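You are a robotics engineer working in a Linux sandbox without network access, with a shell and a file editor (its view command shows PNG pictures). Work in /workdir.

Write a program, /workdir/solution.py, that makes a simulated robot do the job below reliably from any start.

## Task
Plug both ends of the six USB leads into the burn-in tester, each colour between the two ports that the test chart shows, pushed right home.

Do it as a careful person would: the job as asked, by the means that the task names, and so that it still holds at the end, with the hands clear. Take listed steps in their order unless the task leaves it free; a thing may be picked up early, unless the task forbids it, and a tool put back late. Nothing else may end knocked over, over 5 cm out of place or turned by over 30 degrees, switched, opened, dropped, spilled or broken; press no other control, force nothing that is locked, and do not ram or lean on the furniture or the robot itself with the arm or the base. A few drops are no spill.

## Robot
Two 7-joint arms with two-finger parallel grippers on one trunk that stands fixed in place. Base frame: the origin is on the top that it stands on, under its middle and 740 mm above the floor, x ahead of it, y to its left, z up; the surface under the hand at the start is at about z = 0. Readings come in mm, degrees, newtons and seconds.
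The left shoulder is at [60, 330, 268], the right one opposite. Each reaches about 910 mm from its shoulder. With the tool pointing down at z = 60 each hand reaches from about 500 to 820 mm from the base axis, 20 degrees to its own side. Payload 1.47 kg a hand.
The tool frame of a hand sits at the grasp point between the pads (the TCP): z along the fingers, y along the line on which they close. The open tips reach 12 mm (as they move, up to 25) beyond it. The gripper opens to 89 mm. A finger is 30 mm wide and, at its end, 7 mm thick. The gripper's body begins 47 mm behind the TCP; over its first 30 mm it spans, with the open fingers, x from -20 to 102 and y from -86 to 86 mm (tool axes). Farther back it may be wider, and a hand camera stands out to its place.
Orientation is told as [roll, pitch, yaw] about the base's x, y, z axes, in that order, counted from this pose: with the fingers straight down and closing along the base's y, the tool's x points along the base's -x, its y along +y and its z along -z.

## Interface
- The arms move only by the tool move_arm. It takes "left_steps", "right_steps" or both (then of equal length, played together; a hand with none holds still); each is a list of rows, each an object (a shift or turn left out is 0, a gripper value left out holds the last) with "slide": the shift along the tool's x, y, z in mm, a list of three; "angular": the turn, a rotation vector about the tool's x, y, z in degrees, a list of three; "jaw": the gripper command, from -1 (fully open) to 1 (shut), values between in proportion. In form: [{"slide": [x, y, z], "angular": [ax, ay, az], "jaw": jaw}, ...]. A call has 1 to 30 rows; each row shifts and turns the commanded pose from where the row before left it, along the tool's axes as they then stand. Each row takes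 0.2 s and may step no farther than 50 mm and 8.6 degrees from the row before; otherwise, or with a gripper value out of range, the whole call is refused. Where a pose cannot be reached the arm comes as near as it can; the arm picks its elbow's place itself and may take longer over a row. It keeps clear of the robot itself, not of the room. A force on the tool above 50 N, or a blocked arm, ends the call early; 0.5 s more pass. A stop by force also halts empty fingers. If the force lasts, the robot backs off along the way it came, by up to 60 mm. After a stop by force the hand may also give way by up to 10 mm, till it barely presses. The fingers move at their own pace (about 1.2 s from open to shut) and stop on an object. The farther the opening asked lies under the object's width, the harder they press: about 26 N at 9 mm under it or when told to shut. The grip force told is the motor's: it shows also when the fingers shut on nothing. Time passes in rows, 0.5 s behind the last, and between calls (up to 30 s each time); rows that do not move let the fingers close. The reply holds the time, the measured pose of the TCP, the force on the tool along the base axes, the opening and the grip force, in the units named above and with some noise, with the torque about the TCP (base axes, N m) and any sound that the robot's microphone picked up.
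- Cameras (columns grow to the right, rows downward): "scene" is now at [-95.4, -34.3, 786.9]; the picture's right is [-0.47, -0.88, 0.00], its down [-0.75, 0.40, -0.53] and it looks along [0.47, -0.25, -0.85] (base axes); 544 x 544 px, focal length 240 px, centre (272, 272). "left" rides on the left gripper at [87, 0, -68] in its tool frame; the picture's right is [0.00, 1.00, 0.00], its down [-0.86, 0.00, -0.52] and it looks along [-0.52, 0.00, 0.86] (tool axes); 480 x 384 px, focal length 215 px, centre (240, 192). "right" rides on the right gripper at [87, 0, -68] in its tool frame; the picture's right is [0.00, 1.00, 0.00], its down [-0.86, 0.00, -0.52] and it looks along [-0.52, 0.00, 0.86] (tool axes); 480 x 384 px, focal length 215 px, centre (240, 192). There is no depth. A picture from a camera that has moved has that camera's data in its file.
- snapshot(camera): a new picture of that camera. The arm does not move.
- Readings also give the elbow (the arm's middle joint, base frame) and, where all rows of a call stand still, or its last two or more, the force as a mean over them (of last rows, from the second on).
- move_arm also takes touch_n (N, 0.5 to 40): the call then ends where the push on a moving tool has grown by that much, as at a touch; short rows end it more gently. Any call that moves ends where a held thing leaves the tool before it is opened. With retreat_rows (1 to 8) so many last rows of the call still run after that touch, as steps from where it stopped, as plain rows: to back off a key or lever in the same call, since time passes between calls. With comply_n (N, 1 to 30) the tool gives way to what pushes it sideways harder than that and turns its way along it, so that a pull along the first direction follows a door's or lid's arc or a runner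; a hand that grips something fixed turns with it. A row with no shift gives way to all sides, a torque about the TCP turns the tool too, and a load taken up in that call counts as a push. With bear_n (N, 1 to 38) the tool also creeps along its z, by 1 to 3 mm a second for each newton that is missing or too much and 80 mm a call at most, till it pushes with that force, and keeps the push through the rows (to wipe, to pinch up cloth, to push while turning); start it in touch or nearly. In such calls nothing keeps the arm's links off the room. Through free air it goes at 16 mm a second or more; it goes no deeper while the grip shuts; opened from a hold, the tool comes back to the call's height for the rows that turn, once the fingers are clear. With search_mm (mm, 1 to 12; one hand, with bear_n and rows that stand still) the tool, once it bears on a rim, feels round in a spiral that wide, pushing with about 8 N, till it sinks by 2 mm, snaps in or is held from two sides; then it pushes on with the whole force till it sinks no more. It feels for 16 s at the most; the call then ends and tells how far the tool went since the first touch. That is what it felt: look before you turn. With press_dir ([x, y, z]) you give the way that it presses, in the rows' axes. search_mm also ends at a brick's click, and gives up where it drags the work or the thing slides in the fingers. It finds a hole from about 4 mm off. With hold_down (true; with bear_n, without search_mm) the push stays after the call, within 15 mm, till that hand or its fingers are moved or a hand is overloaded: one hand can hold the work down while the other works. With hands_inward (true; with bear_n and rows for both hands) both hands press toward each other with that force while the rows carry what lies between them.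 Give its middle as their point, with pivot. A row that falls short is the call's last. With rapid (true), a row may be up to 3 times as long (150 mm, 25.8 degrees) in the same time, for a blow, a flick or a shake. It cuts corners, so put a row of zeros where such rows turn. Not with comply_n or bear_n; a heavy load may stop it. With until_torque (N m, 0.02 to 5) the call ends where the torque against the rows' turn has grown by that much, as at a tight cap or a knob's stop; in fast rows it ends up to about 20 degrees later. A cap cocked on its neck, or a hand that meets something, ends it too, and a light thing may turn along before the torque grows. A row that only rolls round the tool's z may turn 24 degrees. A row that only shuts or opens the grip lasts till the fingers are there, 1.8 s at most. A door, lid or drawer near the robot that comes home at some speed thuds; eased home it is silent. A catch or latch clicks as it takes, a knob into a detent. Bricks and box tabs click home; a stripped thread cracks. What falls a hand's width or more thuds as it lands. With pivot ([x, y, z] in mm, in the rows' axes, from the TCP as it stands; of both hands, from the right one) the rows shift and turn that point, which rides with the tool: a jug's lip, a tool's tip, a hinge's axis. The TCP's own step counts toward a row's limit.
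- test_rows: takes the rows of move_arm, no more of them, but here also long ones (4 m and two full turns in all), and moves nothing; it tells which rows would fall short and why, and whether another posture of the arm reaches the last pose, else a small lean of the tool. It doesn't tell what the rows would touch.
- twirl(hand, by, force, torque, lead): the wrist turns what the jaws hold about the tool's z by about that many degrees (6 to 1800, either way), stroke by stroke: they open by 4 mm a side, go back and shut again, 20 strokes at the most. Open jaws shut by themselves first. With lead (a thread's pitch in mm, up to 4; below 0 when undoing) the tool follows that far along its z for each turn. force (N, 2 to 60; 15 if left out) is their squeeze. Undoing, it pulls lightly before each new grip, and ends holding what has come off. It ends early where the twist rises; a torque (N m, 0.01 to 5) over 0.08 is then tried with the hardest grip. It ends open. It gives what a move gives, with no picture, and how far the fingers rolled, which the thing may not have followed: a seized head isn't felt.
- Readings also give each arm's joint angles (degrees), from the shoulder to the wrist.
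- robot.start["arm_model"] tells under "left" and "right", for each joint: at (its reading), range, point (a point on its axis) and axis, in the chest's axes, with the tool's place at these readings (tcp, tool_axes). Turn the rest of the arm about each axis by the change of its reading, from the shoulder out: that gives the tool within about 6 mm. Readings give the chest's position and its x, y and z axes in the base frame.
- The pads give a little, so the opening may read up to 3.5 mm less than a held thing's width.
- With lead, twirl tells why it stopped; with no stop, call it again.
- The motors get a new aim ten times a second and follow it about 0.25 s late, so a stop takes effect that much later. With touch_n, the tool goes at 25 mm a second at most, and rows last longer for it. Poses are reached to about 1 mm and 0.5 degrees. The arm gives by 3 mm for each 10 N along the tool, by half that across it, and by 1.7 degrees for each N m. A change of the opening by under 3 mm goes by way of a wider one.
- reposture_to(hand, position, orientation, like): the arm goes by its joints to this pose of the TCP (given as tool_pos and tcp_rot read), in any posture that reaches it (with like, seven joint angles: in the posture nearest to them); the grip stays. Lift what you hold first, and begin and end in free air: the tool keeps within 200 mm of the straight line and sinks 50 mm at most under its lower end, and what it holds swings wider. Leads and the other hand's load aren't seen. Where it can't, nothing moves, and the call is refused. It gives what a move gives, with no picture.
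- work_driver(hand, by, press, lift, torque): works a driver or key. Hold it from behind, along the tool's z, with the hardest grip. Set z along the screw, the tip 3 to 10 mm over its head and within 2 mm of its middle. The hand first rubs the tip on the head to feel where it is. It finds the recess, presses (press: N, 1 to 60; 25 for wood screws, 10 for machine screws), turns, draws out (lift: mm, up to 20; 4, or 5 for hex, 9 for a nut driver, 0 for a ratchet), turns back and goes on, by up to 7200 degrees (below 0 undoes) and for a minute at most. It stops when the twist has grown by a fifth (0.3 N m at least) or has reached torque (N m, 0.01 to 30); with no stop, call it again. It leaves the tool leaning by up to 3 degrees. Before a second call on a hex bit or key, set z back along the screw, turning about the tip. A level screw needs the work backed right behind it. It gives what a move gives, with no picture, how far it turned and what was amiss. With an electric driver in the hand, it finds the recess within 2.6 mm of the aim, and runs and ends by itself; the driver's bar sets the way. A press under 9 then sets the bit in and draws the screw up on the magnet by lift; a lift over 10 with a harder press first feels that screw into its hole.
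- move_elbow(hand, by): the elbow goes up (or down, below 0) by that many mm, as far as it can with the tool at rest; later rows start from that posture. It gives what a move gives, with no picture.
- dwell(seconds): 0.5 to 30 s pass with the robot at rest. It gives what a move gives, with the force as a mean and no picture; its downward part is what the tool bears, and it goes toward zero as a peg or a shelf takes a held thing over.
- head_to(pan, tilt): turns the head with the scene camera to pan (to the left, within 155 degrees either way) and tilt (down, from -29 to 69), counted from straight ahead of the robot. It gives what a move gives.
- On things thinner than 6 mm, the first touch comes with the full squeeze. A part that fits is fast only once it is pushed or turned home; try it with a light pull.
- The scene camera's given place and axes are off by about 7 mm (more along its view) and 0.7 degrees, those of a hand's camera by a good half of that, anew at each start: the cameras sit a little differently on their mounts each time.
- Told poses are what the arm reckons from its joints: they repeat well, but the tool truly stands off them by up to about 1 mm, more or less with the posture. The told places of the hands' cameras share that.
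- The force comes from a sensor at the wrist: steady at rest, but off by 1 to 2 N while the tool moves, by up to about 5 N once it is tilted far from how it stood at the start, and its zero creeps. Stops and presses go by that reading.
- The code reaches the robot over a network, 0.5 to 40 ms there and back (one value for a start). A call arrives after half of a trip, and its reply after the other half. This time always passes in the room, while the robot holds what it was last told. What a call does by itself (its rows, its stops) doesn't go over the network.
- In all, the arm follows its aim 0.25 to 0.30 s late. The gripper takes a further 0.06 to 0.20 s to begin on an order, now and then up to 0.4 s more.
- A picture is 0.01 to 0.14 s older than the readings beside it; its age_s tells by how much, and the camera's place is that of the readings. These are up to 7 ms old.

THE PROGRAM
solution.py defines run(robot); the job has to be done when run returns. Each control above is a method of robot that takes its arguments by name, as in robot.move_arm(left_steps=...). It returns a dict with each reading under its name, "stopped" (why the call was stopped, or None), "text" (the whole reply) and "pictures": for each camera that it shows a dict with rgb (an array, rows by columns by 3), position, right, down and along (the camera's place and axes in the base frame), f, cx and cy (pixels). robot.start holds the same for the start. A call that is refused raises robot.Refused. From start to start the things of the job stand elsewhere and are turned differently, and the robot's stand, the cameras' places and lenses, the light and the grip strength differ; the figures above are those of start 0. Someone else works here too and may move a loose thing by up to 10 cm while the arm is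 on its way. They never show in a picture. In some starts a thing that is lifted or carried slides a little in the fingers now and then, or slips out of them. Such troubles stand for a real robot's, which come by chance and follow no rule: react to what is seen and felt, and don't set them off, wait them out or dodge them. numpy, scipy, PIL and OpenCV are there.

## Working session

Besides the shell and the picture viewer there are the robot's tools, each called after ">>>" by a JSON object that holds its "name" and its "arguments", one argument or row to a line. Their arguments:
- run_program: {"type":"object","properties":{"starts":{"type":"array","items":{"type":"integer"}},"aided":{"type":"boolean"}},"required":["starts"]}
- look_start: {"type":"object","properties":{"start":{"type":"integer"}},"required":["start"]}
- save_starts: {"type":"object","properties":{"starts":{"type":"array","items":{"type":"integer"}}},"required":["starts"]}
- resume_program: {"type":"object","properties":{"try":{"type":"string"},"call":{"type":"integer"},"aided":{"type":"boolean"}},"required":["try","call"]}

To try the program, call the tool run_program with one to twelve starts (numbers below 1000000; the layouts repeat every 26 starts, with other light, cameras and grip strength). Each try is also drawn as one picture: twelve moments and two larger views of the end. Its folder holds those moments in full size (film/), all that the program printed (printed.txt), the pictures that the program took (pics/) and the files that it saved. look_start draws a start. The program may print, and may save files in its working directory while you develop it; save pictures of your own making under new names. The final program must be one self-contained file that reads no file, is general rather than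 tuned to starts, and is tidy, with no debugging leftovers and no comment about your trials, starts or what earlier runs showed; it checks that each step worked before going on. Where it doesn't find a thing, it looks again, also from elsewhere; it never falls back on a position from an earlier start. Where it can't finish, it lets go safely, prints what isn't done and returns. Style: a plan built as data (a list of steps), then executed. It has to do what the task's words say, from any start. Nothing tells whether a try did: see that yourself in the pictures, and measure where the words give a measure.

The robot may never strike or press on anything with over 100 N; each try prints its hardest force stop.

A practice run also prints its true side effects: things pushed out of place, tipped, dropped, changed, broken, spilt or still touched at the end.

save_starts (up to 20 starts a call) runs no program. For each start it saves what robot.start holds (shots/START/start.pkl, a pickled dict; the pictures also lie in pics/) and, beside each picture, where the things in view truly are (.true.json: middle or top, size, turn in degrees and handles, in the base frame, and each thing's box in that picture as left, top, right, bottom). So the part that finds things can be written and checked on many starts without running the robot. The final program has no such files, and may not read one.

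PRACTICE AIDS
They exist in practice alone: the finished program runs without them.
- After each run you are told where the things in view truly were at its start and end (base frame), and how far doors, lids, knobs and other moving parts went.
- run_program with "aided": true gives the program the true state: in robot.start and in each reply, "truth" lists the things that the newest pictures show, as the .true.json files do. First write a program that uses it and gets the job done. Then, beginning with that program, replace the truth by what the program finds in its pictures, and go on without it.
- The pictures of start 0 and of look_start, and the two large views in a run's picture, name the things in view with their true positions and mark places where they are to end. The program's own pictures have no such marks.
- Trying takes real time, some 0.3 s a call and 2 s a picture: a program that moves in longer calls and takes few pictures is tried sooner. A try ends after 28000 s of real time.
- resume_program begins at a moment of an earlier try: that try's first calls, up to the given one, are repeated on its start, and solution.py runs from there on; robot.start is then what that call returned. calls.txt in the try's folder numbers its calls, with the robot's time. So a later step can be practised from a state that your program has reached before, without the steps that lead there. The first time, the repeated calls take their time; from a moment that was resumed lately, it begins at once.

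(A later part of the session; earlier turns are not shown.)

```bash
cd /workdir; cat src/p8c_plugging.py
```

```text
# ---------------------------------------------------------------- plugging a lead in
# A lying plug cannot be gripped so that it could be pushed down into a port. So the left hand holds the lead up by
# its slim plug, and the right hand takes first the hanging wide plug and then the slim one from behind.

LOW_CORNER = np.array([-FINGER_HALF_WIDTH, 0.0, FINGER_REACH])    # of the fingers, in the tool frame
CARRY_HEIGHT = 480.0    # of the TCP, with a hanging lead clear of the plugged ones
FEELING_FORCE = 3.5     # N, on a plug that seeks its port; more would drag the tester about


def rear_grip(angle, free):
    """The tool in a plug's frame, holding it from behind at an angle and leaving so much of the body's front free."""
    axes = hand_axes(0, 90 - angle)
    back = free + 2 * FINGER_HALF_WIDTH * np.sin(np.radians(angle))
    return Pose((-back, 0, np.interp(angle, (0, 20), (-13, -7))) - axes @ LOW_CORNER, axes)


def steep_grips(free):
    """Grips from behind, nearly in line with the plug, with the hand's camera on either side."""
    for angle, camera_inward in ((15, 1), (5, 1), (-5, 1), (-15, 1), (5, 0), (-5, 0), (-15, 0), (-25, 1), (-25, 0)):
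        yield Pose(R=turn(X, 180 * (angle < 0))) @ rear_grip(abs(angle), free) @ Pose(R=turn(Z, 180 * (camera_inward != (angle < 0))))


def port_pose(tester, kind, column):
    """The pose of a plug that sits home in a port, its z toward the tester's nearer side."""
    outward = np.sign(kind.row) * Y
    return tester @ Pose((PORT_COLUMNS[column], kind.row, 1.0), np.column_stack([-Z, np.cross(outward, -Z), outward]))


def squared(held, edgewise):
    """A plug's pose in the tool frame once the fingers have shut on it. They set right only a slight roll."""
    along = unit(held.R[:, 0] * (1, 0, 1))
    across = np.sign(held.R[1, 1]) * Y
    square = Pose(held.p * (1, 0, 1), np.column_stack([along, across, np.cross(along, across)]))
    roll = 90 if edgewise else np.degrees(np.arcsin(square.R[:, 2] @ held.R[:, 1]))
    return square @ Pose(R=turn(X, roll * (abs(roll) > 20)))


def way_to_port(port, grip, out):
    return [port.shifted(110 * Z + out * port.R[:, 2]) @ grip, port.shifted(35 * Z + out / 2 * port.R[:, 2]) @ grip]


def way_from_port(port, tool):
    clear = tool.shifted(-25 * tool.R[:, 2] + 10 * port.R[:, 2] + 10 * Z)
    return [clear, clear.shifted(150 * Z + 50 * port.R[:, 2] * (port.R[0, 2] > 0))]


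def with_cable(balls, foot, length, radius):
    """An arm's balls, and more for a cable that runs straight up from a point."""
    centres = foot + np.outer(np.arange(0, length, radius), Z)
    return np.r_[centres, balls[0]], np.r_[np.full(len(centres), radius), balls[1]]


class Plugging:
    """The work on one lead."""

    def __init__(self, bench, colour):
        self.bench, self.arm, self.left, self.room, self.colour = bench, bench.arm, bench.left, bench.room, colour
        self.gripped = None    # the kind of plug that the right hand has shut on
        self.held = None       # that plug's pose in the tool frame
        self.span = None       # the fingers' opening on it
        self.handover = None   # how the left hand got the lead
        self.seated = set()    # the kinds of plug that are home
        self.wanted_gap = -2   # between the lead and the tester
        self.picked_at = []    # where the hand has tried to pick the slim plug up
        self.setbacks = 0

    @property
    def in_right_hand(self):
        return self.gripped is not None and abs(self.arm.opening - self.span) < 2

    def port(self, kind, room=None):
        return port_pose((room or self.room).tester, kind, self.bench.columns[self.colour, kind])

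    def port_place(self, kind):
        return PORT_COLUMNS[self.bench.columns[self.colour, kind]], kind.row

    def note_unplugged(self, *kinds):
        if len(self.seated) == 2:
            self.bench.loose.append(self.colour)
        for kind in kinds:
            self.seated.remove(kind)
            self.room.plugged.remove(self.port_place(kind))

    def note_setback(self, trouble):
        self.setbacks += 1
        self.bench.stirred = set(self.bench.loose)
        if isinstance(trouble, Caught):
            self.wanted_gap = 10.0

    # ------------------------------------------------------------ the ways of the two hands

    def high_station(self, room):
        """Where the left hand holds the slim plug while the wide one hangs free, and the room then."""
        station = self.left.station(self.port(WIDE, room).out(-10 * Z), 435, 55, (630, 850))
        return station, replace(room, other_arm=with_cable(self.left.shape(station), self.hanging(station).p - 10 * Z, 160, 9))

    def low_station(self, room):
        """Where the left hand holds the slim plug while the wide one is in its port, and the room then."""
        port = self.port(WIDE, room)
        station = self.left.station(port.out(-50 * Z), 245, 55, (480, 900))
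        return station, replace(room, other_arm=with_cable(self.left.shape(station), port.p, 230, 25))

    @staticmethod
    def hanging(station):
        """Where the wide plug is to be expected under the left hand."""
        behind = heading(-station.R[:, 0])
        return Pose(station.p + turn(Z, behind) @ (54, 6, -211), turn(Z, behind + 15) @ turn(Y, 90))

    def pick_ways(self, plug, room):
        others = self.bench.other_discs(self.colour)
        for opening, grip in product((OPEN, 18.0), upright_grips(plug)):
            if finger_room(grip, opening, others) > 0 and (opening == OPEN or finger_room(grip, OPEN, others) <= 0):
                outward = np.clip(340 - norm((grip.p - self.arm.model.base)[:2]), 0, 100)
                lift = [grip.shifted(60 * Z), grip.shifted(220 * Z + outward * X)]
                yield Approach(lift[0], [([grip, *lift], room)], (grip, opening, lift))

    def give_ways(self):
        places = (self.port(WIDE).p, self.room.tester.p, *(np.array([x, self.bench.mat[1] + y, 0]) for x in (380, 300) for y in (0, 100)))
        for place, dip, twist in product(places, (30, 10), (0, 180)):
            station = self.left.station(place, 440, dip)
            grip = station @ Pose(R=turn(X, twist)) @ self.held.inverse()
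            if grip.R[:, 2] @ station.R @ (0, 1, 1) < 0.1:
                away = [grip.shifted(-40 * grip.R[:, 2] - back * station.R[:, 0] * (1, 1, 0)) for back in (0, 90)]
                room = replace(self.room, other_arm=self.left.shape(*self.left.way_in(station)))
                yield Approach(away[0], [([grip, *away], room)], (station, grip, away), CARRY_HEIGHT)

    def wide_way(self, room, plug, angle, asides):
        """The approach for taking the hanging plug to its port, after looks from so far to its sides."""
        high, low, port, grip = self.high_station(room)[0], self.low_station(room)[0], self.port(WIDE, room), rear_grip(angle, 2.5)
        looks = [plug @ Pose((0, y, 35)) @ grip for y in (*asides, 0)]
        down = [*way_to_port(port, grip, 40), port @ grip, *way_from_port(port, port @ grip)]
        return Approach(looks[0], [([*looks, plug @ grip], replace(room, other_arm=self.left.shape(high))),
                                   (down, replace(room, other_arm=self.left.shape(low)))], (plug, grip, looks), 200)

    def looking_ways(self, room):
        for angle, aside in product((30, 24), (65, 45)):
            yield self.wide_way(room, self.hanging(self.high_station(room)[0]), angle, (aside, -aside))

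    def taking_ways(self, plug):
        for twist, angle in product((0, 180, 8, -8, 172, -172), (30, 24, 38)):
            yield self.wide_way(self.room, plug @ Pose(R=turn(X, twist)), angle, ())

    def back_ways(self, room):
        station, port = self.low_station(room)[0], self.port(SLIM, room)
        for grip in steep_grips(7.5):
            down = [*way_to_port(port, grip, 18), port @ grip, *way_from_port(port, port @ grip)]
            yield Approach((station @ grip).shifted(30 * station.R[:, 2] + 40 * Z),
                           [([station @ grip], replace(room, other_arm=self.left.shape(*self.left.way_in(station)))),
                            (down, replace(room, other_arm=None))], grip, 370)

    def unplug_ways(self, kind):
        port, room = self.port(kind), replace(self.room, plugged=[place for place in self.room.plugged if place != self.port_place(kind)])
        for grip in [rear_grip(30, 4), *steep_grips(6)]:
            way = [*way_from_port(port, port @ grip)[::-1], port @ grip]
            yield Approach(way[0], [([*way, way[-1].shifted(250 * Z)], room)], way)

    def laying_ways(self):
        """The approaches for laying the lead out on a free lane of the mat, with the slim plug toward the robot."""
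        trail, others = (1 if self.gripped is SLIM else -1) * X, self.bench.other_discs(self.colour)[:, :3]
        lanes = self.bench.mat + grid(np.arange(-100, 101, 10), np.arange(-230, 231, 20)) * (trail + Y)
        tools = [Pose(R=hand_axes(facing, lean)) for lean in (0, -20) for facing in (0, 180)]
        for lane in sorted(lanes, key=lambda lane: -min(self.room.distance(lane).min() / 2 - 15, cdist(lane, others).min()))[:8]:
            for tool in tools:
                plug = tool @ self.held
                if plug.R[:, 0] @ trail < 0.3:
                    lowest = min(lowest_point(self.gripped, plug.p, plug.R), tool.out([LOW_CORNER, LOW_CORNER * (-1, 1, 1)])[:, 2].min())
                    way = [tool.shifted(lane[0] + along * trail + (up - lowest) * Z) for along, up in ((170, 310), (170, 220), (60, 140), (0, 4))]
                    yield Approach(way[0], [([*way, way[-1].shifted(90 * Z)], self.room)], way, CARRY_HEIGHT)

    def ports_in_reach(self, room):
        return (self.arm.could_enter(self.back_ways(room), self.low_station(room)[1])
                and self.arm.could_enter(self.looking_ways(room), self.high_station(room)[1]))

    def gap_to(self, tester):
        return np.inf if self.seated else self.bench.lead(self.colour).gap_to(tester)

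    def tester_places(self):
        """Poses of the tester that leave the lead uncovered and stand on no plug, the best first."""
        bench, tester, bare, found = self.bench, self.room.tester, replace(self.room, tester=None), []
        rim = grid(np.linspace(-120, 120, 9), (-60, 60), -25).reshape(-1, 3)
        for along, ahead in product(range(-330, 331, 15), range(-45, 106, 15)):
            place = tester.shifted(along * tester.R[:, 0] * (1, 1, 0) + ahead * X)
            clear = min(bare.distance(place.out(rim)).min(), norm(place.out(rim) - self.arm.model.base).min() - 70)
            gaps = np.array([self.gap_to(place), plug_gap(bench, place)])
            if clear > 20 and (gaps > np.array([self.wanted_gap + 15, 28]) - 12 * (self.setbacks > 3)).all():
                covered, lifted = sum(other.gap_to(place) < 10 for other in bench.leads.values()), passes_plugs(bench, place)
                if not lifted or self.setbacks > 1:
                    found.append((np.hypot(along, 1.5 * ahead) + 2 * np.maximum(45 - gaps, 0).sum() + 50 * covered + 400 * lifted, place))
        return [place for _, place in sorted(found, key=lambda pair: pair[0])]

    def tester_goal(self):
        """Where to take the tester next: to a good place, or else a part of the way there."""
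        places = self.tester_places()
        for part, least in ((1, 6), (1, 2.5), (0.5, 2.5), (0.25, 2.5))[:2 + self.setbacks]:
            failed = [self.room.tester]
            for place in places:
                if all(place.gap(other)[0] > 20 for other in failed):
                    goal = self.room.tester.part_way(place, part)
                    if self.arm.could_enter(slide_ways(self.bench, goal), self.room, 0, least) and self.ports_in_reach(replace(self.room, tester=place)):
                        return goal
                    failed.append(place)
        raise NoWay("there is no place for the tester")

    # ------------------------------------------------------------ the steps

    def make_way(self):
        """Moves the tester if it stands on the lead, or where the arm cannot serve the lead's ports."""
        for _ in range(4):
            if not self.seated:
                self.bench.lead(self.colour)
            if self.gap_to(self.room.tester) > self.wanted_gap and self.ports_in_reach(self.room):
                return
            move_tester(self.bench, self.tester_goal())
        raise Trouble("the tester is still in the way")

    def bring_within_reach(self):
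        failed = []
        for _ in range(6):
            lead = self.bench.lead(self.colour)
            tries = sum(norm(place - lead.path[0]) < 15 for place in self.picked_at)
            if tries < 2 and self.arm.could_enter(self.pick_ways(lead.plug(SLIM), self.room), self.room):
                return
            failed.append(lead.path[0])
            self.picked_at = []
            drag(self.bench, self.colour, failed)
        raise Trouble("the slim plug stays out of reach")

    def shut_on(self, kind, plug, any_roll=False):
        opening, (_, width, thickness) = self.arm.grip(0), kind.body
        if not (thickness - 0.8 if any_roll else width - 2) < opening < width + 2.5:
            raise Trouble(f"the fingers missed the {kind.name} plug")
        self.gripped, self.span, self.held = kind, opening, squared(self.arm.pose.inverse() @ plug, opening < thickness + 2)

    def check_hold(self):
        if not self.in_right_hand:
            raise Trouble(f"the {self.gripped.name} plug slipped out")

    def release(self, opening):
        self.arm.grip(opening)
        self.gripped = None

    def pick_up(self):
        bench, arm, lead = self.bench, self.arm, self.bench.lead(self.colour)
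        arm.grip(OPEN)
        plug = bench.locate_slim(self.colour)
        self.picked_at.append(lead.path[0])
        grip, opening, lift = arm.enter(self.pick_ways(plug, self.room))
        arm.grip(opening)
        set_down_fingers(arm, grip)
        self.shut_on(SLIM, plug, any_roll=True)
        if arm.move(*lift, mm=10, touch=6):
            arm.move(grip.shifted(3 * Z), mm=15)
            self.release(OPEN)
            raise Caught("the lead is caught")
        del bench.leads[self.colour]
        bench.stirred |= {colour for colour, other in bench.leads.items() if cdist(lead.path, other.path).min() < 25}

    def give_to_left(self):
        arm, left = self.arm, self.left
        arm.rise(CARRY_HEIGHT)
        station, grip, away = self.handover = arm.enter(self.give_ways())
        arm.move(grip, settle=1)
        self.check_hold()
        left.come(station)
        left.grip(0)
        if not left.holds:
            raise Trouble("the left hand missed the slim plug")
        self.release(28)
        arm.move(*away)

    def take_wide(self):
        bench, arm, left = self.bench, self.arm, self.left
        station, room = self.high_station(self.room)
        arm.keep_clear(left.shape(left.aim, station))
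        left.move(station)
        self.room.other_arm = room.other_arm
        views = []
        for pose in arm.enter(self.looking_ways(self.room))[2]:
            arm.move(pose, settle=2)
            views.append(arm.look())
        plug, merit = bench.locate_hanging(self.colour, views, self.hanging(station))
        NOTE(self.colour, 'hang', round(merit, 2), ERR(self.colour, WIDE, plug), self.hanging(station).into(plug.p).round(), round(self.hanging(station).gap(plug)[1]))
        if merit < 0.22:
            raise Trouble("the hanging plug is not to be seen")
        plumb = Pose(plug.out(-11.5 * X), turn(Z, heading(plug.R[:, 2])) @ turn(Y, 90)) @ Pose(11.5 * X)
        bench.track_tester(views, 8)
        plug, grip, _ = arm.enter(self.taking_ways(plumb.part_way(plug, 0.5)))
        NOTE(self.colour, 'take', round(wrap(heading(plug.R[:, 2]) - heading(plumb.R[:, 2]))), round(np.degrees(np.arcsin(grip.R[0, 0]))))
        arm.move(plug @ grip, mm=10, settle=2)
        self.shut_on(WIDE, plug)

    def bring_wide_down(self):
        station = self.low_station(self.room)[0]
        self.left.move_with_right(station, way_to_port(self.port(WIDE), self.held.inverse(), 40))
        self.room.other_arm = self.left.shape(station)

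    def take_slim(self):
        arm, left = self.arm, self.left
        station, room = self.low_station(self.room)
        left.move(station)
        self.room.other_arm = room.other_arm
        arm.grip(OPEN)
        grip = arm.enter(self.back_ways(self.room))
        arm.move(station @ grip, mm=10, settle=2)
        self.shut_on(SLIM, station)
        left.park()
        arm.move(*way_to_port(self.port(SLIM), self.held.inverse(), 18), mm=15, degrees=6)

    def grip_higher(self, kind):
        """Lets a plug straighten in its port, where it may have wedged short of home, and grips it anew."""
        plug = self.arm.pose @ self.held
        self.arm.grip(kind.body[1] + 6)
        self.arm.aim = self.arm.pose
        self.arm.shift(1.5 * Z)
        self.shut_on(kind, plug)

    def push_home(self, kind):
        arm, length = self.arm, kind.shell[0]

        def above(height, aside=0.0):
            return self.port(kind) @ Pose((-height, 0, aside)) @ self.held.inverse()

        def depth():
            return length - self.room.tester.into((arm.pose @ self.held).p)[2]

        for aside in (0, 0) if self.left.holds else (0, 0, 4, -4):
            arm.move(above(length + 4, aside), mm=12, settle=3)
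            if self.bench.track_tester([arm.look()], 1.5):
                arm.move(above(length + 4, aside), mm=12, settle=3)
            self.check_hold()
            unloaded, arm.heard = arm.force, ""
            NOTE(self.colour, 'held', ERR(self.colour, kind, arm.pose @ self.held))
            arm.move(above(length - 6, aside), mm=2, touch=4)
            first, t0 = depth(), arm.reply["time_s"]
            rim = min(depth(), 2)
            entered = arm.press(-Z, FEELING_FORCE + max(unloaded[2], 0), rows=3, search_mm=5)
            info = '%.1f %.0fs' % (depth(), arm.reply["time_s"] - t0), (entered or '')[31:50]
            if entered or depth() > rim + 2.5:
                arm.press(-Z, 22)
            if "snap" in arm.heard or depth() > length - 3.5:
                if kind is WIDE:
                    arm.relax(unloaded)
                    self.grip_higher(kind)
                arm.press(-Z, 25 if kind is WIDE else 18)
            NOTE(self.colour, kind.name, '%.1f %.1f' % (first, depth()), [arm.heard], self.port(kind).into((arm.pose @ self.held).p)[1:], *info)
            arm.relax(unloaded)
            if "snap" in arm.heard:
                break
            arm.shift(max(depth() + 4, 2) * Z, mm=5)
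        else:
            raise Trouble(f"the {kind.name} plug does not go in")
        self.seated.add(kind)
        self.room.plugged.append(self.port_place(kind))
        if len(self.seated) == 2:
            self.bench.loose.remove(self.colour)
        self.release(kind.body[1] + 9)
        arm.aim = arm.pose
        arm.move(*way_from_port(self.port(kind), arm.aim), mm=20, settle=2)
        arm.aim = arm.pose

    # ------------------------------------------------------------ the steps after a mishap

    def back_out(self):
        self.gripped = None
        self.arm.back_out()

    def take_back(self):
        """Undoes the handover."""
        arm, left, (station, grip, away) = self.arm, self.left, self.handover
        arm.keep_clear(left.shape(left.aim, station))
        left.move(station)
        self.room.other_arm = left.shape(station)
        arm.go(away[1], ([away[0], grip], replace(self.room, other_arm=left.shape(*left.way_in(station)))), height=370)
        arm.move(away[0], grip, mm=15, settle=2)
        self.shut_on(SLIM, station, any_roll=True)

    def unplug(self, kind):
        arm = self.arm
        arm.grip(kind.body[1] + 9)
        if arm.move(*arm.enter(self.unplug_ways(kind)), mm=10, touch=6):
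            raise Trouble("the hand met something on its way to the plug")
        self.note_unplugged(kind)
        self.shut_on(kind, self.port(kind))
        arm.shift(22 * Z, mm=2)
        if arm.shift(230 * Z, mm=10, touch=7):
            self.release(OPEN)
            raise Trouble("the lead is caught among the others")

    def lay_down(self):
        arm = self.arm
        arm.rise(CARRY_HEIGHT)
        *way, last = arm.enter(self.laying_ways())
        arm.move(*way, last.shifted(25 * Z), mm=15)
        arm.move(last, mm=5, touch=4)
        self.release(OPEN + 6)
        arm.shift(90 * Z, mm=20)

    def lay_down_with_left(self):
        left = self.left
        spots = (self.bench.mat + grid((-80, 0, 80), (0, 70, 140), 18)).reshape(-1, 3)
        spot = Pose(spots[np.argmax(self.room.distance(spots))] + FINGER_REACH * Z, hand_axes(0)) @ left.GRIP.inverse()
        self.arm.rise(FREE_HEIGHT)
        left.draw_in(0)
        self.arm.keep_clear(left.shape(*left.way_down(spot)))
        left.come_down(spot)
        left.grip(24)
```

```bash
cd /workdir; cat src/p9_plan.py; cat src/p3_arm.py
```

```text
# ---------------------------------------------------------------- the plan

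MOST_SETBACKS = 9    # with one lead


@dataclass
class Step:
    text: str
    action: object
    arguments: tuple = ()
    work: Plugging = None    # the work that it is part of


def steps_of(work, *steps):
    return [Step(f"{work.colour} lead: {text}", *rest, work=work) for text, *rest in steps]


def survey_steps(bench):
    return [Step("move the left arm aside", bench.left.get_ready),
            Step("find the tester", bench.find_tester),
            Step("measure the tester", bench.calibrate),
            Step("read the chart", bench.read_chart),
            Step("find the leads", bench.survey_leads)]


def fetch_steps(work):
    return steps_of(work, ("get the tester out of the way", work.make_way),
                    ("bring the slim plug within reach", work.bring_within_reach),
                    ("pick it up", work.pick_up),
                    ("give it to the left hand", work.give_to_left))


def wide_steps(work):
    return steps_of(work, ("take the hanging wide plug", work.take_wide),
                    ("bring the wide plug down", work.bring_wide_down),
                    ("push the wide plug home", work.push_home, (WIDE,)))


def slim_steps(work):
    return steps_of(work, ("take the slim plug back", work.take_slim),
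                    ("push the slim plug home", work.push_home, (SLIM,)))


def recovery_steps(work):
    """After a mishap: the steps that finish a lead which the left hand still holds, or else get it back on the bench."""
    left, steps, hopeful = work.left, [], work.setbacks < MOST_SETBACKS
    if left.holds or work.seated or not work.in_right_hand:
        steps += steps_of(work, ("draw the right hand off", work.back_out))
    if left.holds and hopeful and work.setbacks % 3:
        return steps + ([] if work.seated else wide_steps(work)) + slim_steps(work)
    hanging, half_done = left.holds and not work.seated, hopeful and len(work.seated) == 1
    if hanging:
        steps += steps_of(work, ("take it from the left hand", work.take_back) if hopeful else ("let go of it", work.lay_down_with_left))
    steps += steps_of(work, ("move the left arm aside", left.park))
    if half_done:
        steps += steps_of(work, ("measure the tester", work.bench.check_tester), ("bring the tester within reach", work.make_way),
                          ("unplug it", work.unplug, tuple(work.seated)))
    if half_done or hanging and hopeful or work.in_right_hand and not (left.holds or work.seated):
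        steps += steps_of(work, ("lay it down", work.lay_down))
    return steps + steps_of(work, ("measure the tester", work.bench.check_tester))


def lead_order(bench, works):
    """The loose leads: the uncovered and the upper ones first, and from the tester outward."""
    waiting, order = [colour for colour in bench.loose if works[colour].setbacks < MOST_SETBACKS], []

    def rank(colour):
        lead = bench.leads.get(colour)
        if lead is None:
            return works[colour].setbacks // 2, 2, 0, 0
        others = [bench.leads[other] for other in waiting if other != colour and other in bench.leads]
        hemmed_in = any(finger_room(upright_grips(lead.plug(SLIM))[0], 18, other.discs()) <= 0 for other in others)
        gap, along = lead.gap_to(bench.room.tester), bench.room.tester.into(lead.path.mean(0))[0]
        covered = gap <= works[colour].wanted_gap
        return works[colour].setbacks // 2, covered, sum(lead.lies_under(other) for other in others) + 1.5 * hemmed_in, -along if covered else gap

    while waiting:
        order.append(min(waiting, key=rank))
        waiting.remove(order[-1])
    return order


def check_ports(bench, works):
    """Looks whether the ports that should be filled are so."""
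    views = bench.check_tester()
    empty = [tuple(place[:2]) for view in views for place in match_marks(view, bench.room.tester, 2)[0]]
    NOTE('empty', [place for place in empty if abs(place[1]) < 30])
    for work in works.values():
        missing = {kind for kind in work.seated if empty.count(work.port_place(kind)) > len(views) / 2}
        if missing:
            work.note_unplugged(*missing)
            raise Unplugged(work)


def job_steps(bench, works):
    steps = []
    for colour in lead_order(bench, works):
        steps += fetch_steps(works[colour]) + wide_steps(works[colour]) + slim_steps(works[colour])
    return steps + [Step("put the tester back", put_tester_back, (bench,)), Step("check the ports", check_ports, (bench, works))]


def execute(plan, robot):
    """Does the steps, taking each off the plan. Gives what kept one from being done, or None."""
    while plan:
        TAG[0] = plan[0].text
        try:
            plan[0].action(*plan[0].arguments)
        except (Trouble, robot.Refused) as trouble:
            print(f"{plan[0].text}: {trouble}"[:130], robot.n)
            return trouble
        del plan[0]
    return None


def run(robot):
    robot = Spy(robot)
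    bench = Bench(robot)
    works = {colour: Plugging(bench, colour) for colour in COLOURS}
    plan = survey_steps(bench)
    if all(execute(plan, robot) for _ in range(3)):
        print("Not done: no lead is plugged in.")
        return
    plan = job_steps(bench, works)
    for _ in range(30):
        trouble = execute(plan, robot)
        if trouble is None:
            break
        work = trouble.work if isinstance(trouble, Unplugged) else plan[0].work
        if work:
            work.note_setback(trouble)
        plan = (recovery_steps(work) if work else []) + job_steps(bench, works)
    for colour in bench.loose:
        print(f"Not done: the {colour} lead is not plugged in at both ends.")
    if bench.home.gap(bench.room.tester)[0] > 40:
        print("Not done: the tester is not back in its place.")
# ---------------------------------------------------------------- moving the arm

TOOL_AT_ZERO = np.diag([-1.0, 1.0, -1.0])
OPEN = 22.0            # the fingers' opening on the way to a plug
FREE_HEIGHT = 280.0    # of the TCP, clear of all that is on the bench


def read_pose(reply, side):
    return Pose(reply[side + "_tool_pos"], Rotation.from_euler("xyz", reply[side + "_tcp_rot"], degrees=True).as_matrix() @ TOOL_AT_ZERO)


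def pose_arguments(pose):
    return {"position": pose.p.tolist(), "orientation": Rotation.from_matrix(pose.R @ TOOL_AT_ZERO).as_euler("xyz", degrees=True).tolist()}


def rows_along(start, poses):
    return [{"slide": a.into(b.p).tolist(), "angular": np.degrees(rotvec(a.R.T @ b.R)).tolist()}
            for a, b in zip([start] + poses, poses)]


def raised(pose, height):
    return pose.shifted(max(0.0, height - pose.p[2]) * Z)


def jaw_row(opening):
    return {"jaw": float(np.clip(1 - opening / 44.5, -1, 1))}


@dataclass
class Approach:
    """One way for the right arm to go about a piece of work."""
    pose: Pose       # where it begins, in free air
    legs: list       # the way on from there
    detail: object   # what the work needs to know of this choice
    height: float = FREE_HEIGHT    # at which the hand travels there


class Arm:
    """The right arm with its gripper and camera."""

    def __init__(self, robot, room):
        self.robot, self.room, self.reply = robot, room, robot.start
        self.model = Kinematics(robot.start, "right")
        self.aim = self.pose    # the commanded pose
        self.entry = self.pose  # where the last approach began
        self.balked = []        # where the latest approaches that went wrong began
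        self.trail = []         # the poses that it came by in its present posture, the latest first
        self.camera_shift = self.pose.out(CAMERA_PLACE) - robot.start["pictures"]["right"]["position"]
        self.mount = np.zeros(6)    # how the camera sits off its told pose
        self.asked_opening, self.heard = None, ""

    @property
    def pose(self):
        return read_pose(self.reply, "right")

    @property
    def posture(self):
        return np.radians(self.reply["right_joint angles"])

    @property
    def opening(self):
        return self.reply["right_width"]

    @property
    def force(self):
        return np.array(self.reply.get("right_mean force", self.reply["right_wrist_force"]))

    def note(self, reply):
        self.reply = reply
        self.heard += str(reply.get("heard") or "")
        return reply["stopped"]

    def give_up_move(self, stopped):
        """After a stop that the tool did not feel, a link is against something: eases off to where there is most room."""
        self.aim, self.balked = self.pose, self.balked[-9:] + [self.entry] * 2
        if norm(self.force) < 6 and "blocked" in stopped:
            places = self.aim.p + 25 * unit(list(product((-1, 0, 1), repeat=3)))
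            q, miss = self.model.solve(np.tile(self.posture, (len(places), 1)), Pose(places, self.aim.R), 4)
            free = Pose(places[np.argmax(self.model.clearance(q, self.room, self.opening) - 10 * miss)], self.aim.R)
            self.note(self.robot.move_arm(right_steps=rows_along(self.aim, self.aim.steps_to(free, 8, 8)), touch_n=8))
            self.aim = self.pose
        raise Trouble(f"the arm was stopped ({stopped})")

    def move(self, *waypoints, mm=35.0, degrees=8.0, touch=None, settle=0):
        """Goes straight through the waypoints at so many mm and degrees a row. Tells whether a touch ended it."""
        poses = subdivide(self.aim, waypoints, mm, degrees) + [waypoints[-1]] * settle
        options = {} if touch is None else {"touch_n": touch}
        self.trail = [*waypoints[-2::-1], self.aim, *self.trail][:12]
        for i in range(0, len(poses), 30):
            part = poses[i:i + 30]
            stopped = self.note(self.robot.move_arm(right_steps=rows_along(self.aim, part), **options))
            if stopped and "as much as was asked" in stopped:
                here = self.pose
                self.aim = min([self.aim] + subdivide(self.aim, part, 0.25, 0.25), key=lambda pose: np.hypot(*pose.gap(here)))
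                return True
            if stopped:
                self.give_up_move(stopped)
            self.aim = part[-1]
            far, angle = self.aim.gap(self.pose)
            if far > 6 + 0.4 * norm(self.force) or angle > 5:
                self.aim, self.balked = self.pose, self.balked[-9:] + [self.entry]
                raise FellShort("the arm fell short of its way")
        return False

    def shift(self, by, **options):
        return self.move(self.aim.shifted(by), **options)

    def press(self, direction, newtons, rows=6, **options):
        """Bears in a direction with a force; the commanded pose is then unknown until `relax`."""
        stopped = self.note(self.robot.move_arm(right_steps=[{}] * rows, bear_n=newtons, press_dir=(direction @ self.pose.R).tolist(), **options))
        if stopped and "passed its limit" in stopped:
            self.give_up_move(stopped)
        return stopped

    def relax(self, unloaded):
        """Gives way till the force is about what it was in free air."""
        for _ in range(5):
            push = self.force - unloaded
            if norm(push) < 3.5:
                break
            self.note(self.robot.move_arm(right_steps=[{"slide": (push * (0.12, 0.12, 0.27) @ self.pose.R).tolist()}, {}]))
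        self.aim = self.pose

    def grip(self, opening):
        if opening != self.asked_opening:
            self.note(self.robot.move_arm(right_steps=[jaw_row(opening)]))
        self.asked_opening = opening
        return self.opening

    def rest(self, seconds=0.5):
        self.note(self.robot.dwell(seconds=seconds))

    def grade(self, *legs):
        return self.model.follow(self.posture[None], self.aim, legs, self.opening)[1][0]

    def ways_out(self, pose, height):
        """Ways from a pose up into the open, well away from the robot and the wall."""
        base, high = self.model.base, raised(pose, height)
        out = np.maximum(pose.p, (150, self.room.wall_y + 200, 0)) * (1, 1, 0) - base
        for reach in ((310, 480), (380, 400)):
            end = Pose(base + unit(out) * np.clip(norm(out), *reach) + high.p[2] * Z, pose.R)
            yield from ([high, end], [pose.part_way(high, 0.5), end], [end])

    def rise(self, height):
        """Goes up into the open, as near to a height as its posture allows. From a dead end it first goes back as it came."""
        back = [raised(pose, self.aim.p[2]) for pose in (self.aim, *self.trail)]
        least = min(0, self.grade(([self.aim], self.room)) - 1)
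        for (count, pose), part in product(enumerate(back), (1, 0.75, 0.5, 0)):
            ways = [back[1:count + 1] + way for way in self.ways_out(pose, pose.p[2] + part * (height - pose.p[2]))]
            grades = np.minimum([self.grade((way, self.room)) for way in ways], 10)
            if grades.max() >= least:
                self.move(*ways[np.argmax(grades)], mm=48)
                return

    def keep_clear(self, balls):
        """Steps aside from where the other arm is going to be."""
        swept, best = replace(self.room, other_arm=balls, shy=True), (-np.inf, self.aim)
        for shift in sorted(product((0, 60, 120), (0, -60, 60, -120), (0, 60, -60)), key=norm):
            q, grade = self.model.follow(self.posture[None], self.aim, [([self.aim.shifted(shift)], self.room)], self.opening)
            margin = min(grade[0], self.model.clearance(q, swept, self.opening)[0])
            best = max(best, (margin, self.aim.shifted(shift)), key=lambda pair: pair[0])
            if margin > 3:
                break
        self.move(best[1])

    def turn_joints(self, q):
        """Goes by the joints to a posture not far off. Tells whether the robot took the order."""
        pose = self.model.pose(q)
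        try:
            stopped = self.note(self.robot.reposture_to(hand="right", **pose_arguments(pose), like=np.degrees(q).tolist()))
        except self.robot.Refused as e:
            NOTE('refused', str(e)[:60], np.degrees(self.posture).round(), np.degrees(q).round(), self.pose.p.round(), pose.p.round())
            return False
        self.aim, self.trail = pose, []
        if stopped:
            self.give_up_move(stopped)
        return True

    def take_posture(self, goal):
        """Goes to a posture by the joints, round the things of the room. With a load, the robot takes only short strides."""
        route, stuck = [], False
        for _ in range(50):
            route = route or self.model.route(self.posture, goal, replace(self.room, shy=True), self.opening, stuck)
            if route is None:
                break
            far = np.abs(route[0] - self.posture)
            for count in sorted({1 + int(far[:6].max() / 0.8), *(1 + int(far.max() / stride) for stride in (0.8, 0.5, 0.3, 0.15))}):
                q = self.posture + (route[0] - self.posture) / count
                stuck = not self.turn_joints(q)
                if not stuck:
                    break
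            if not stuck and count == len(route) == 1:
                return
            route = [] if stuck or np.abs(q - self.posture).max() > 0.3 else route[count == 1:]
        raise NoWay("no free way for the arm")

    def plan_entry(self, pose, legs, height):
        """The grade, the posture in the open and the way from there that suit a pose and the legs after it best."""
        model, shy, best = self.model, replace(self.room, shy=True), (-np.inf, -1.0, None, None)
        if not all(room.takes_hand(p, self.opening) for poses, room in [([pose], shy), *legs] for p in poses):
            return best[1:]
        q = model.postures(pose, self.posture, 400)
        grade = model.follow(q, pose, [([pose], shy), *legs], self.opening)[1]
        q, grade = q[grade >= 0], grade[grade >= 0]
        for way in self.ways_out(pose, height) if len(q) else ():
            outside, onward = model.follow(q, pose, [(way, shy)], self.opening)
            whole = np.minimum.reduce([grade, onward, model.clearance(outside, shy, self.opening)])
            merit = np.minimum(whole, 16) - 100 * (whole < 0) - 0.8 * norm(outside - self.posture) - model.swivel(q) / 40
            i = np.argmax(merit)
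            if merit[i] > best[0]:
                best = merit[i], whole[i], outside[i], way[::-1] + [pose]
            if best[1] >= min(10, grade.max() - 1):
                break
        return best[1:]

    def go(self, pose, *legs, height=FREE_HEIGHT, least=0):
        """Goes to a pose in free air, in a posture from which it can go on along the legs with at least some grade."""
        shy, plan = replace(self.room, shy=True), None
        ways = [[pose], [raised(self.aim, height), raised(pose, height), pose]]
        if not shy.takes_hand(pose, self.opening):
            raise NoWay("no room for the hand")
        for attempt in range(4):
            grades = [self.grade((way, shy), *legs) for way in ways]
            way = ways[np.argmax(np.minimum(grades, 10))]
            if max(grades) < 10:
                plan = plan or self.plan_entry(pose, legs, height)
            if max(grades) >= (10 if plan is None else max(least, plan[0] - 4) if attempt == 0 else 0):
                return self.move(*way, mm=48, settle=2)
            if plan[0] < least:
                break
            self.rise(height)
            self.take_posture(plan[1])
            ways = [[pose], plan[2]]
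        raise NoWay("the arm cannot get there")

    def untried(self, approaches):
        return (way for way in approaches if sum(np.hypot(*way.pose.gap(pose)) < 15 for pose in self.balked) < 2)

    def enter(self, approaches):
        """Goes to the beginning of the first approach that it has room for, and gives that one's detail."""
        for way in self.untried(approaches):
            self.entry = way.pose
            with suppress(NoWay, FellShort):
                self.go(way.pose, *way.legs, height=way.height, least=2)
                return way.detail
        self.entry = self.aim
        raise NoWay("the arm has no room for it")

    def back_out(self):
        """Opens the fingers and draws them off whatever they are at."""
        self.grip(max(self.opening, OPEN + 3))
        self.aim = self.pose
        far, angle = self.aim.gap(self.entry)
        poses = [self.entry] * (far < 90 and angle < 25) + [(self.aim @ Pose(-30 * Z)).shifted(up * Z) for up in (30, 0)] + [self.aim]
        self.move(max(poses, key=lambda pose: min(self.grade(([pose], self.room)), -6)), mm=15)

    def could_enter(self, approaches, room, opening=OPEN, least=6):
        trial = copy(self)
        trial.room, trial.reply = room, dict(self.reply, right_width=opening)
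        return any(trial.plan_entry(way.pose, way.legs, way.height)[0] >= least for way in self.untried(approaches))

    def look(self):
        view = View(self.robot.snapshot(camera="right")["pictures"]["right"], self.camera_shift, self.mount)
        half = self.opening / 2
        for s in (-1, 1):
            for near, far, low, high, x in ((-1.5, 9, 5, 28, 17), (-1.5, 16, -25, 12, 17), (-1.5, 22, -45, -17, 21), (10, 75, -55, -26, 18)):
                corners = [(a, s * (half + b), c) for a in (-x, x) for b in (near, far) for c in (low, high)]
                cv2.fillConvexPoly(view.free, cv2.convexHull(view.project(self.pose.out(corners)).astype(np.int32)), 0)
        view.free[335:] = 0
        return view


class LeftHand:
    """The left hand, which holds a lead by the front of its slim plug. Its poses are told as those of that plug."""

    GRIP = Pose((FINGER_HALF_WIDTH - 4.5, 9 - FINGER_REACH, 0), np.column_stack([X, -Z, Y]))    # in the plug's frame
    HEIGHT = 440.0
    PARKED = 15.0    # the arm's heading when it is out of the way

    def __init__(self, arm):
        self.arm, self.robot, self.model = arm, arm.robot, Kinematics(arm.robot.start, "left")
        self.aim = self.pose

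    @property
    def pose(self):
        return read_pose(self.arm.reply, "left") @ self.GRIP.inverse()

    @property
    def opening(self):
        return self.arm.reply["left_width"]

    @property
    def force(self):
        return np.array(self.arm.reply["left_wrist_force"])

    @property
    def holds(self):
        return abs(self.opening - SLIM.body[2]) < 2

    def station(self, place, height=HEIGHT, dip=0.0, reach=(560, 850)):
        """The pose over a place, or as near as suits the arm, with the arm pointing straight at it."""
        out = (place - self.model.base) * (1, 1, 0)
        return Pose(self.model.base + unit(out) * np.clip(norm(out), *reach) + height * Z, turn(Z, heading(out) - 90) @ turn(Y, dip))

    def drawn_in(self, bearing):
        return self.station(self.model.base + toward(bearing), 510, reach=(440, 440))

    def bearing(self, pose):
        return heading(pose.p - self.model.base)

    def posture(self, pose):
        tool = pose @ self.GRIP
        return self.model.solve_from(np.radians([[0, 10, 0, 125, 0, -50 - 100 * tool.R[2, 2], 0]]), tool)[0][0]

    def shape(self, first, *onward):
        """Balls that cover the arm on its way through some poses."""
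        postures = [self.posture(first)[None]]
        for pose in subdivide(first, onward, 60, 20):
            postures.append(self.model.solve(postures[-1], pose @ self.GRIP, 4)[0])
        centres, radii = self.model.balls(np.concatenate(postures), 12.0)
        radii[:len(ARM_BALLS)] += 10
        kept = np.unique(np.round(centres / radii[:, None] * 2).reshape(-1, 3), axis=0, return_index=True)[1]
        return centres.reshape(-1, 3)[kept], np.tile(radii, len(postures))[kept]

    def _note(self, reply, aim):
        stopped, self.aim = self.arm.note(reply), aim
        if stopped or aim.gap(self.pose)[0] > 10 + norm(self.force):
            self.aim = self.pose
            raise Trouble(f"the left arm was stopped ({stopped})") if stopped else FellShort("the left arm fell short of its way")

    def rows(self, poses):
        return rows_along(self.aim @ self.GRIP, [pose @ self.GRIP for pose in poses])

    def move(self, *waypoints, mm=35.0):
        poses = subdivide(self.aim, waypoints, mm, 7) + [waypoints[-1]]
        for i in range(0, len(poses), 30):
            self._note(self.robot.move_arm(left_steps=self.rows(poses[i:i + 30])), poses[i:i + 30][-1])

    def move_with_right(self, pose, waypoints, mm=18.0):
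        """Goes to a pose while the right hand goes through its waypoints."""
        arm = self.arm
        right = subdivide(arm.aim, waypoints, mm, 7)
        left = [self.aim.part_way(pose, (k + 1) / len(right)) for k in range(len(right))]
        for i in range(0, len(right), 30):
            reply = self.robot.move_arm(left_steps=self.rows(left[i:i + 30]), right_steps=rows_along(arm.aim, right[i:i + 30]))
            arm.aim = read_pose(reply, "right") if reply["stopped"] else right[i:i + 30][-1]
            self._note(reply, left[i:i + 30][-1])

    def grip(self, opening):
        self._note(self.robot.move_arm(left_steps=[jaw_row(opening)]), self.aim)
        return self.opening

    def swing(self, pose):
        """Goes to a pose by the joints, which also sets the elbow upright."""
        self._note(self.robot.reposture_to(hand="left", **pose_arguments(pose @ self.GRIP), like=np.degrees(self.posture(pose)).tolist()), pose)

    def arc(self, *postures):
        """The poses that the hand passes when the joints turn evenly from each posture to the next."""
        line = np.concatenate([np.linspace(a, b, 5)[1:] for a, b in zip(postures, postures[1:])])
        return [self.model.pose(q) @ self.GRIP.inverse() for q in line]

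    def get_ready(self):
        self.grip(24)
        self.move(Pose((420, 120, 440), self.aim.R), mm=44)
        self.move(*self.arc(np.radians(self.arm.reply["left_joint angles"]), self.posture(self.drawn_in(self.PARKED))), mm=44)
        self.swing(self.drawn_in(self.PARKED))

    def way_in(self, pose):
        """The poses by which it comes to a station, and leaves it."""
        return [self.drawn_in(self.bearing(pose) + 25), self.drawn_in(self.bearing(pose)), pose @ Pose((9, -40, 0)), pose]

    def way_down(self, pose):
        """The poses by which it comes down to the bench, and leaves it."""
        drawn_in = self.drawn_in(self.bearing(pose))
        upright = Pose(drawn_in.p - 130 * Z, pose.R)
        first, last = self.posture(drawn_in), self.posture(upright)
        return [drawn_in, *self.arc(first, np.r_[last[:6], first[6]], last), raised(pose, 255), raised(pose, 85), pose]

    def come(self, pose):
        _, drawn_in, before, _ = self.way_in(pose)
        self.arm.room.other_arm = self.shape(pose)
        self.swing(drawn_in)
        self.move(before, mm=44)
        self.move(pose @ Pose(8 * X), pose @ Pose(8 * X), pose, mm=15)

    def come_down(self, pose):
        drawn_in, *way, _ = self.way_down(pose)
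        self.grip(0)
        self.swing(drawn_in)
        self.move(*way, mm=40)
        self.move(pose, mm=10)

    def draw_in(self, opening=24):
        if self.aim.R[2, 1] < -0.3:
            self.move(*self.way_down(self.aim)[::-1], mm=40)
        self.grip(opening)
        if self.aim.gap(self.drawn_in(self.bearing(self.aim)))[0] > 20:
            _, drawn_in, before, _ = self.way_in(self.aim)
            self.move(self.aim @ Pose(6 * X), before, before, drawn_in, mm=44)

    def park(self):
        """Lets go and gets out of the way. Where the two arms have come too near to move on, both give room."""
        try:
            self.draw_in()
        except FellShort:
            with suppress(FellShort):
                self.move(self.aim.shifted(45 * Y))
            self.arm.keep_clear(self.shape(self.aim))
            self.draw_in()
        if self.aim.gap(self.drawn_in(self.PARKED))[0] > 20:
            self.swing(self.drawn_in(self.PARKED))
        self.arm.room.other_arm = None
```

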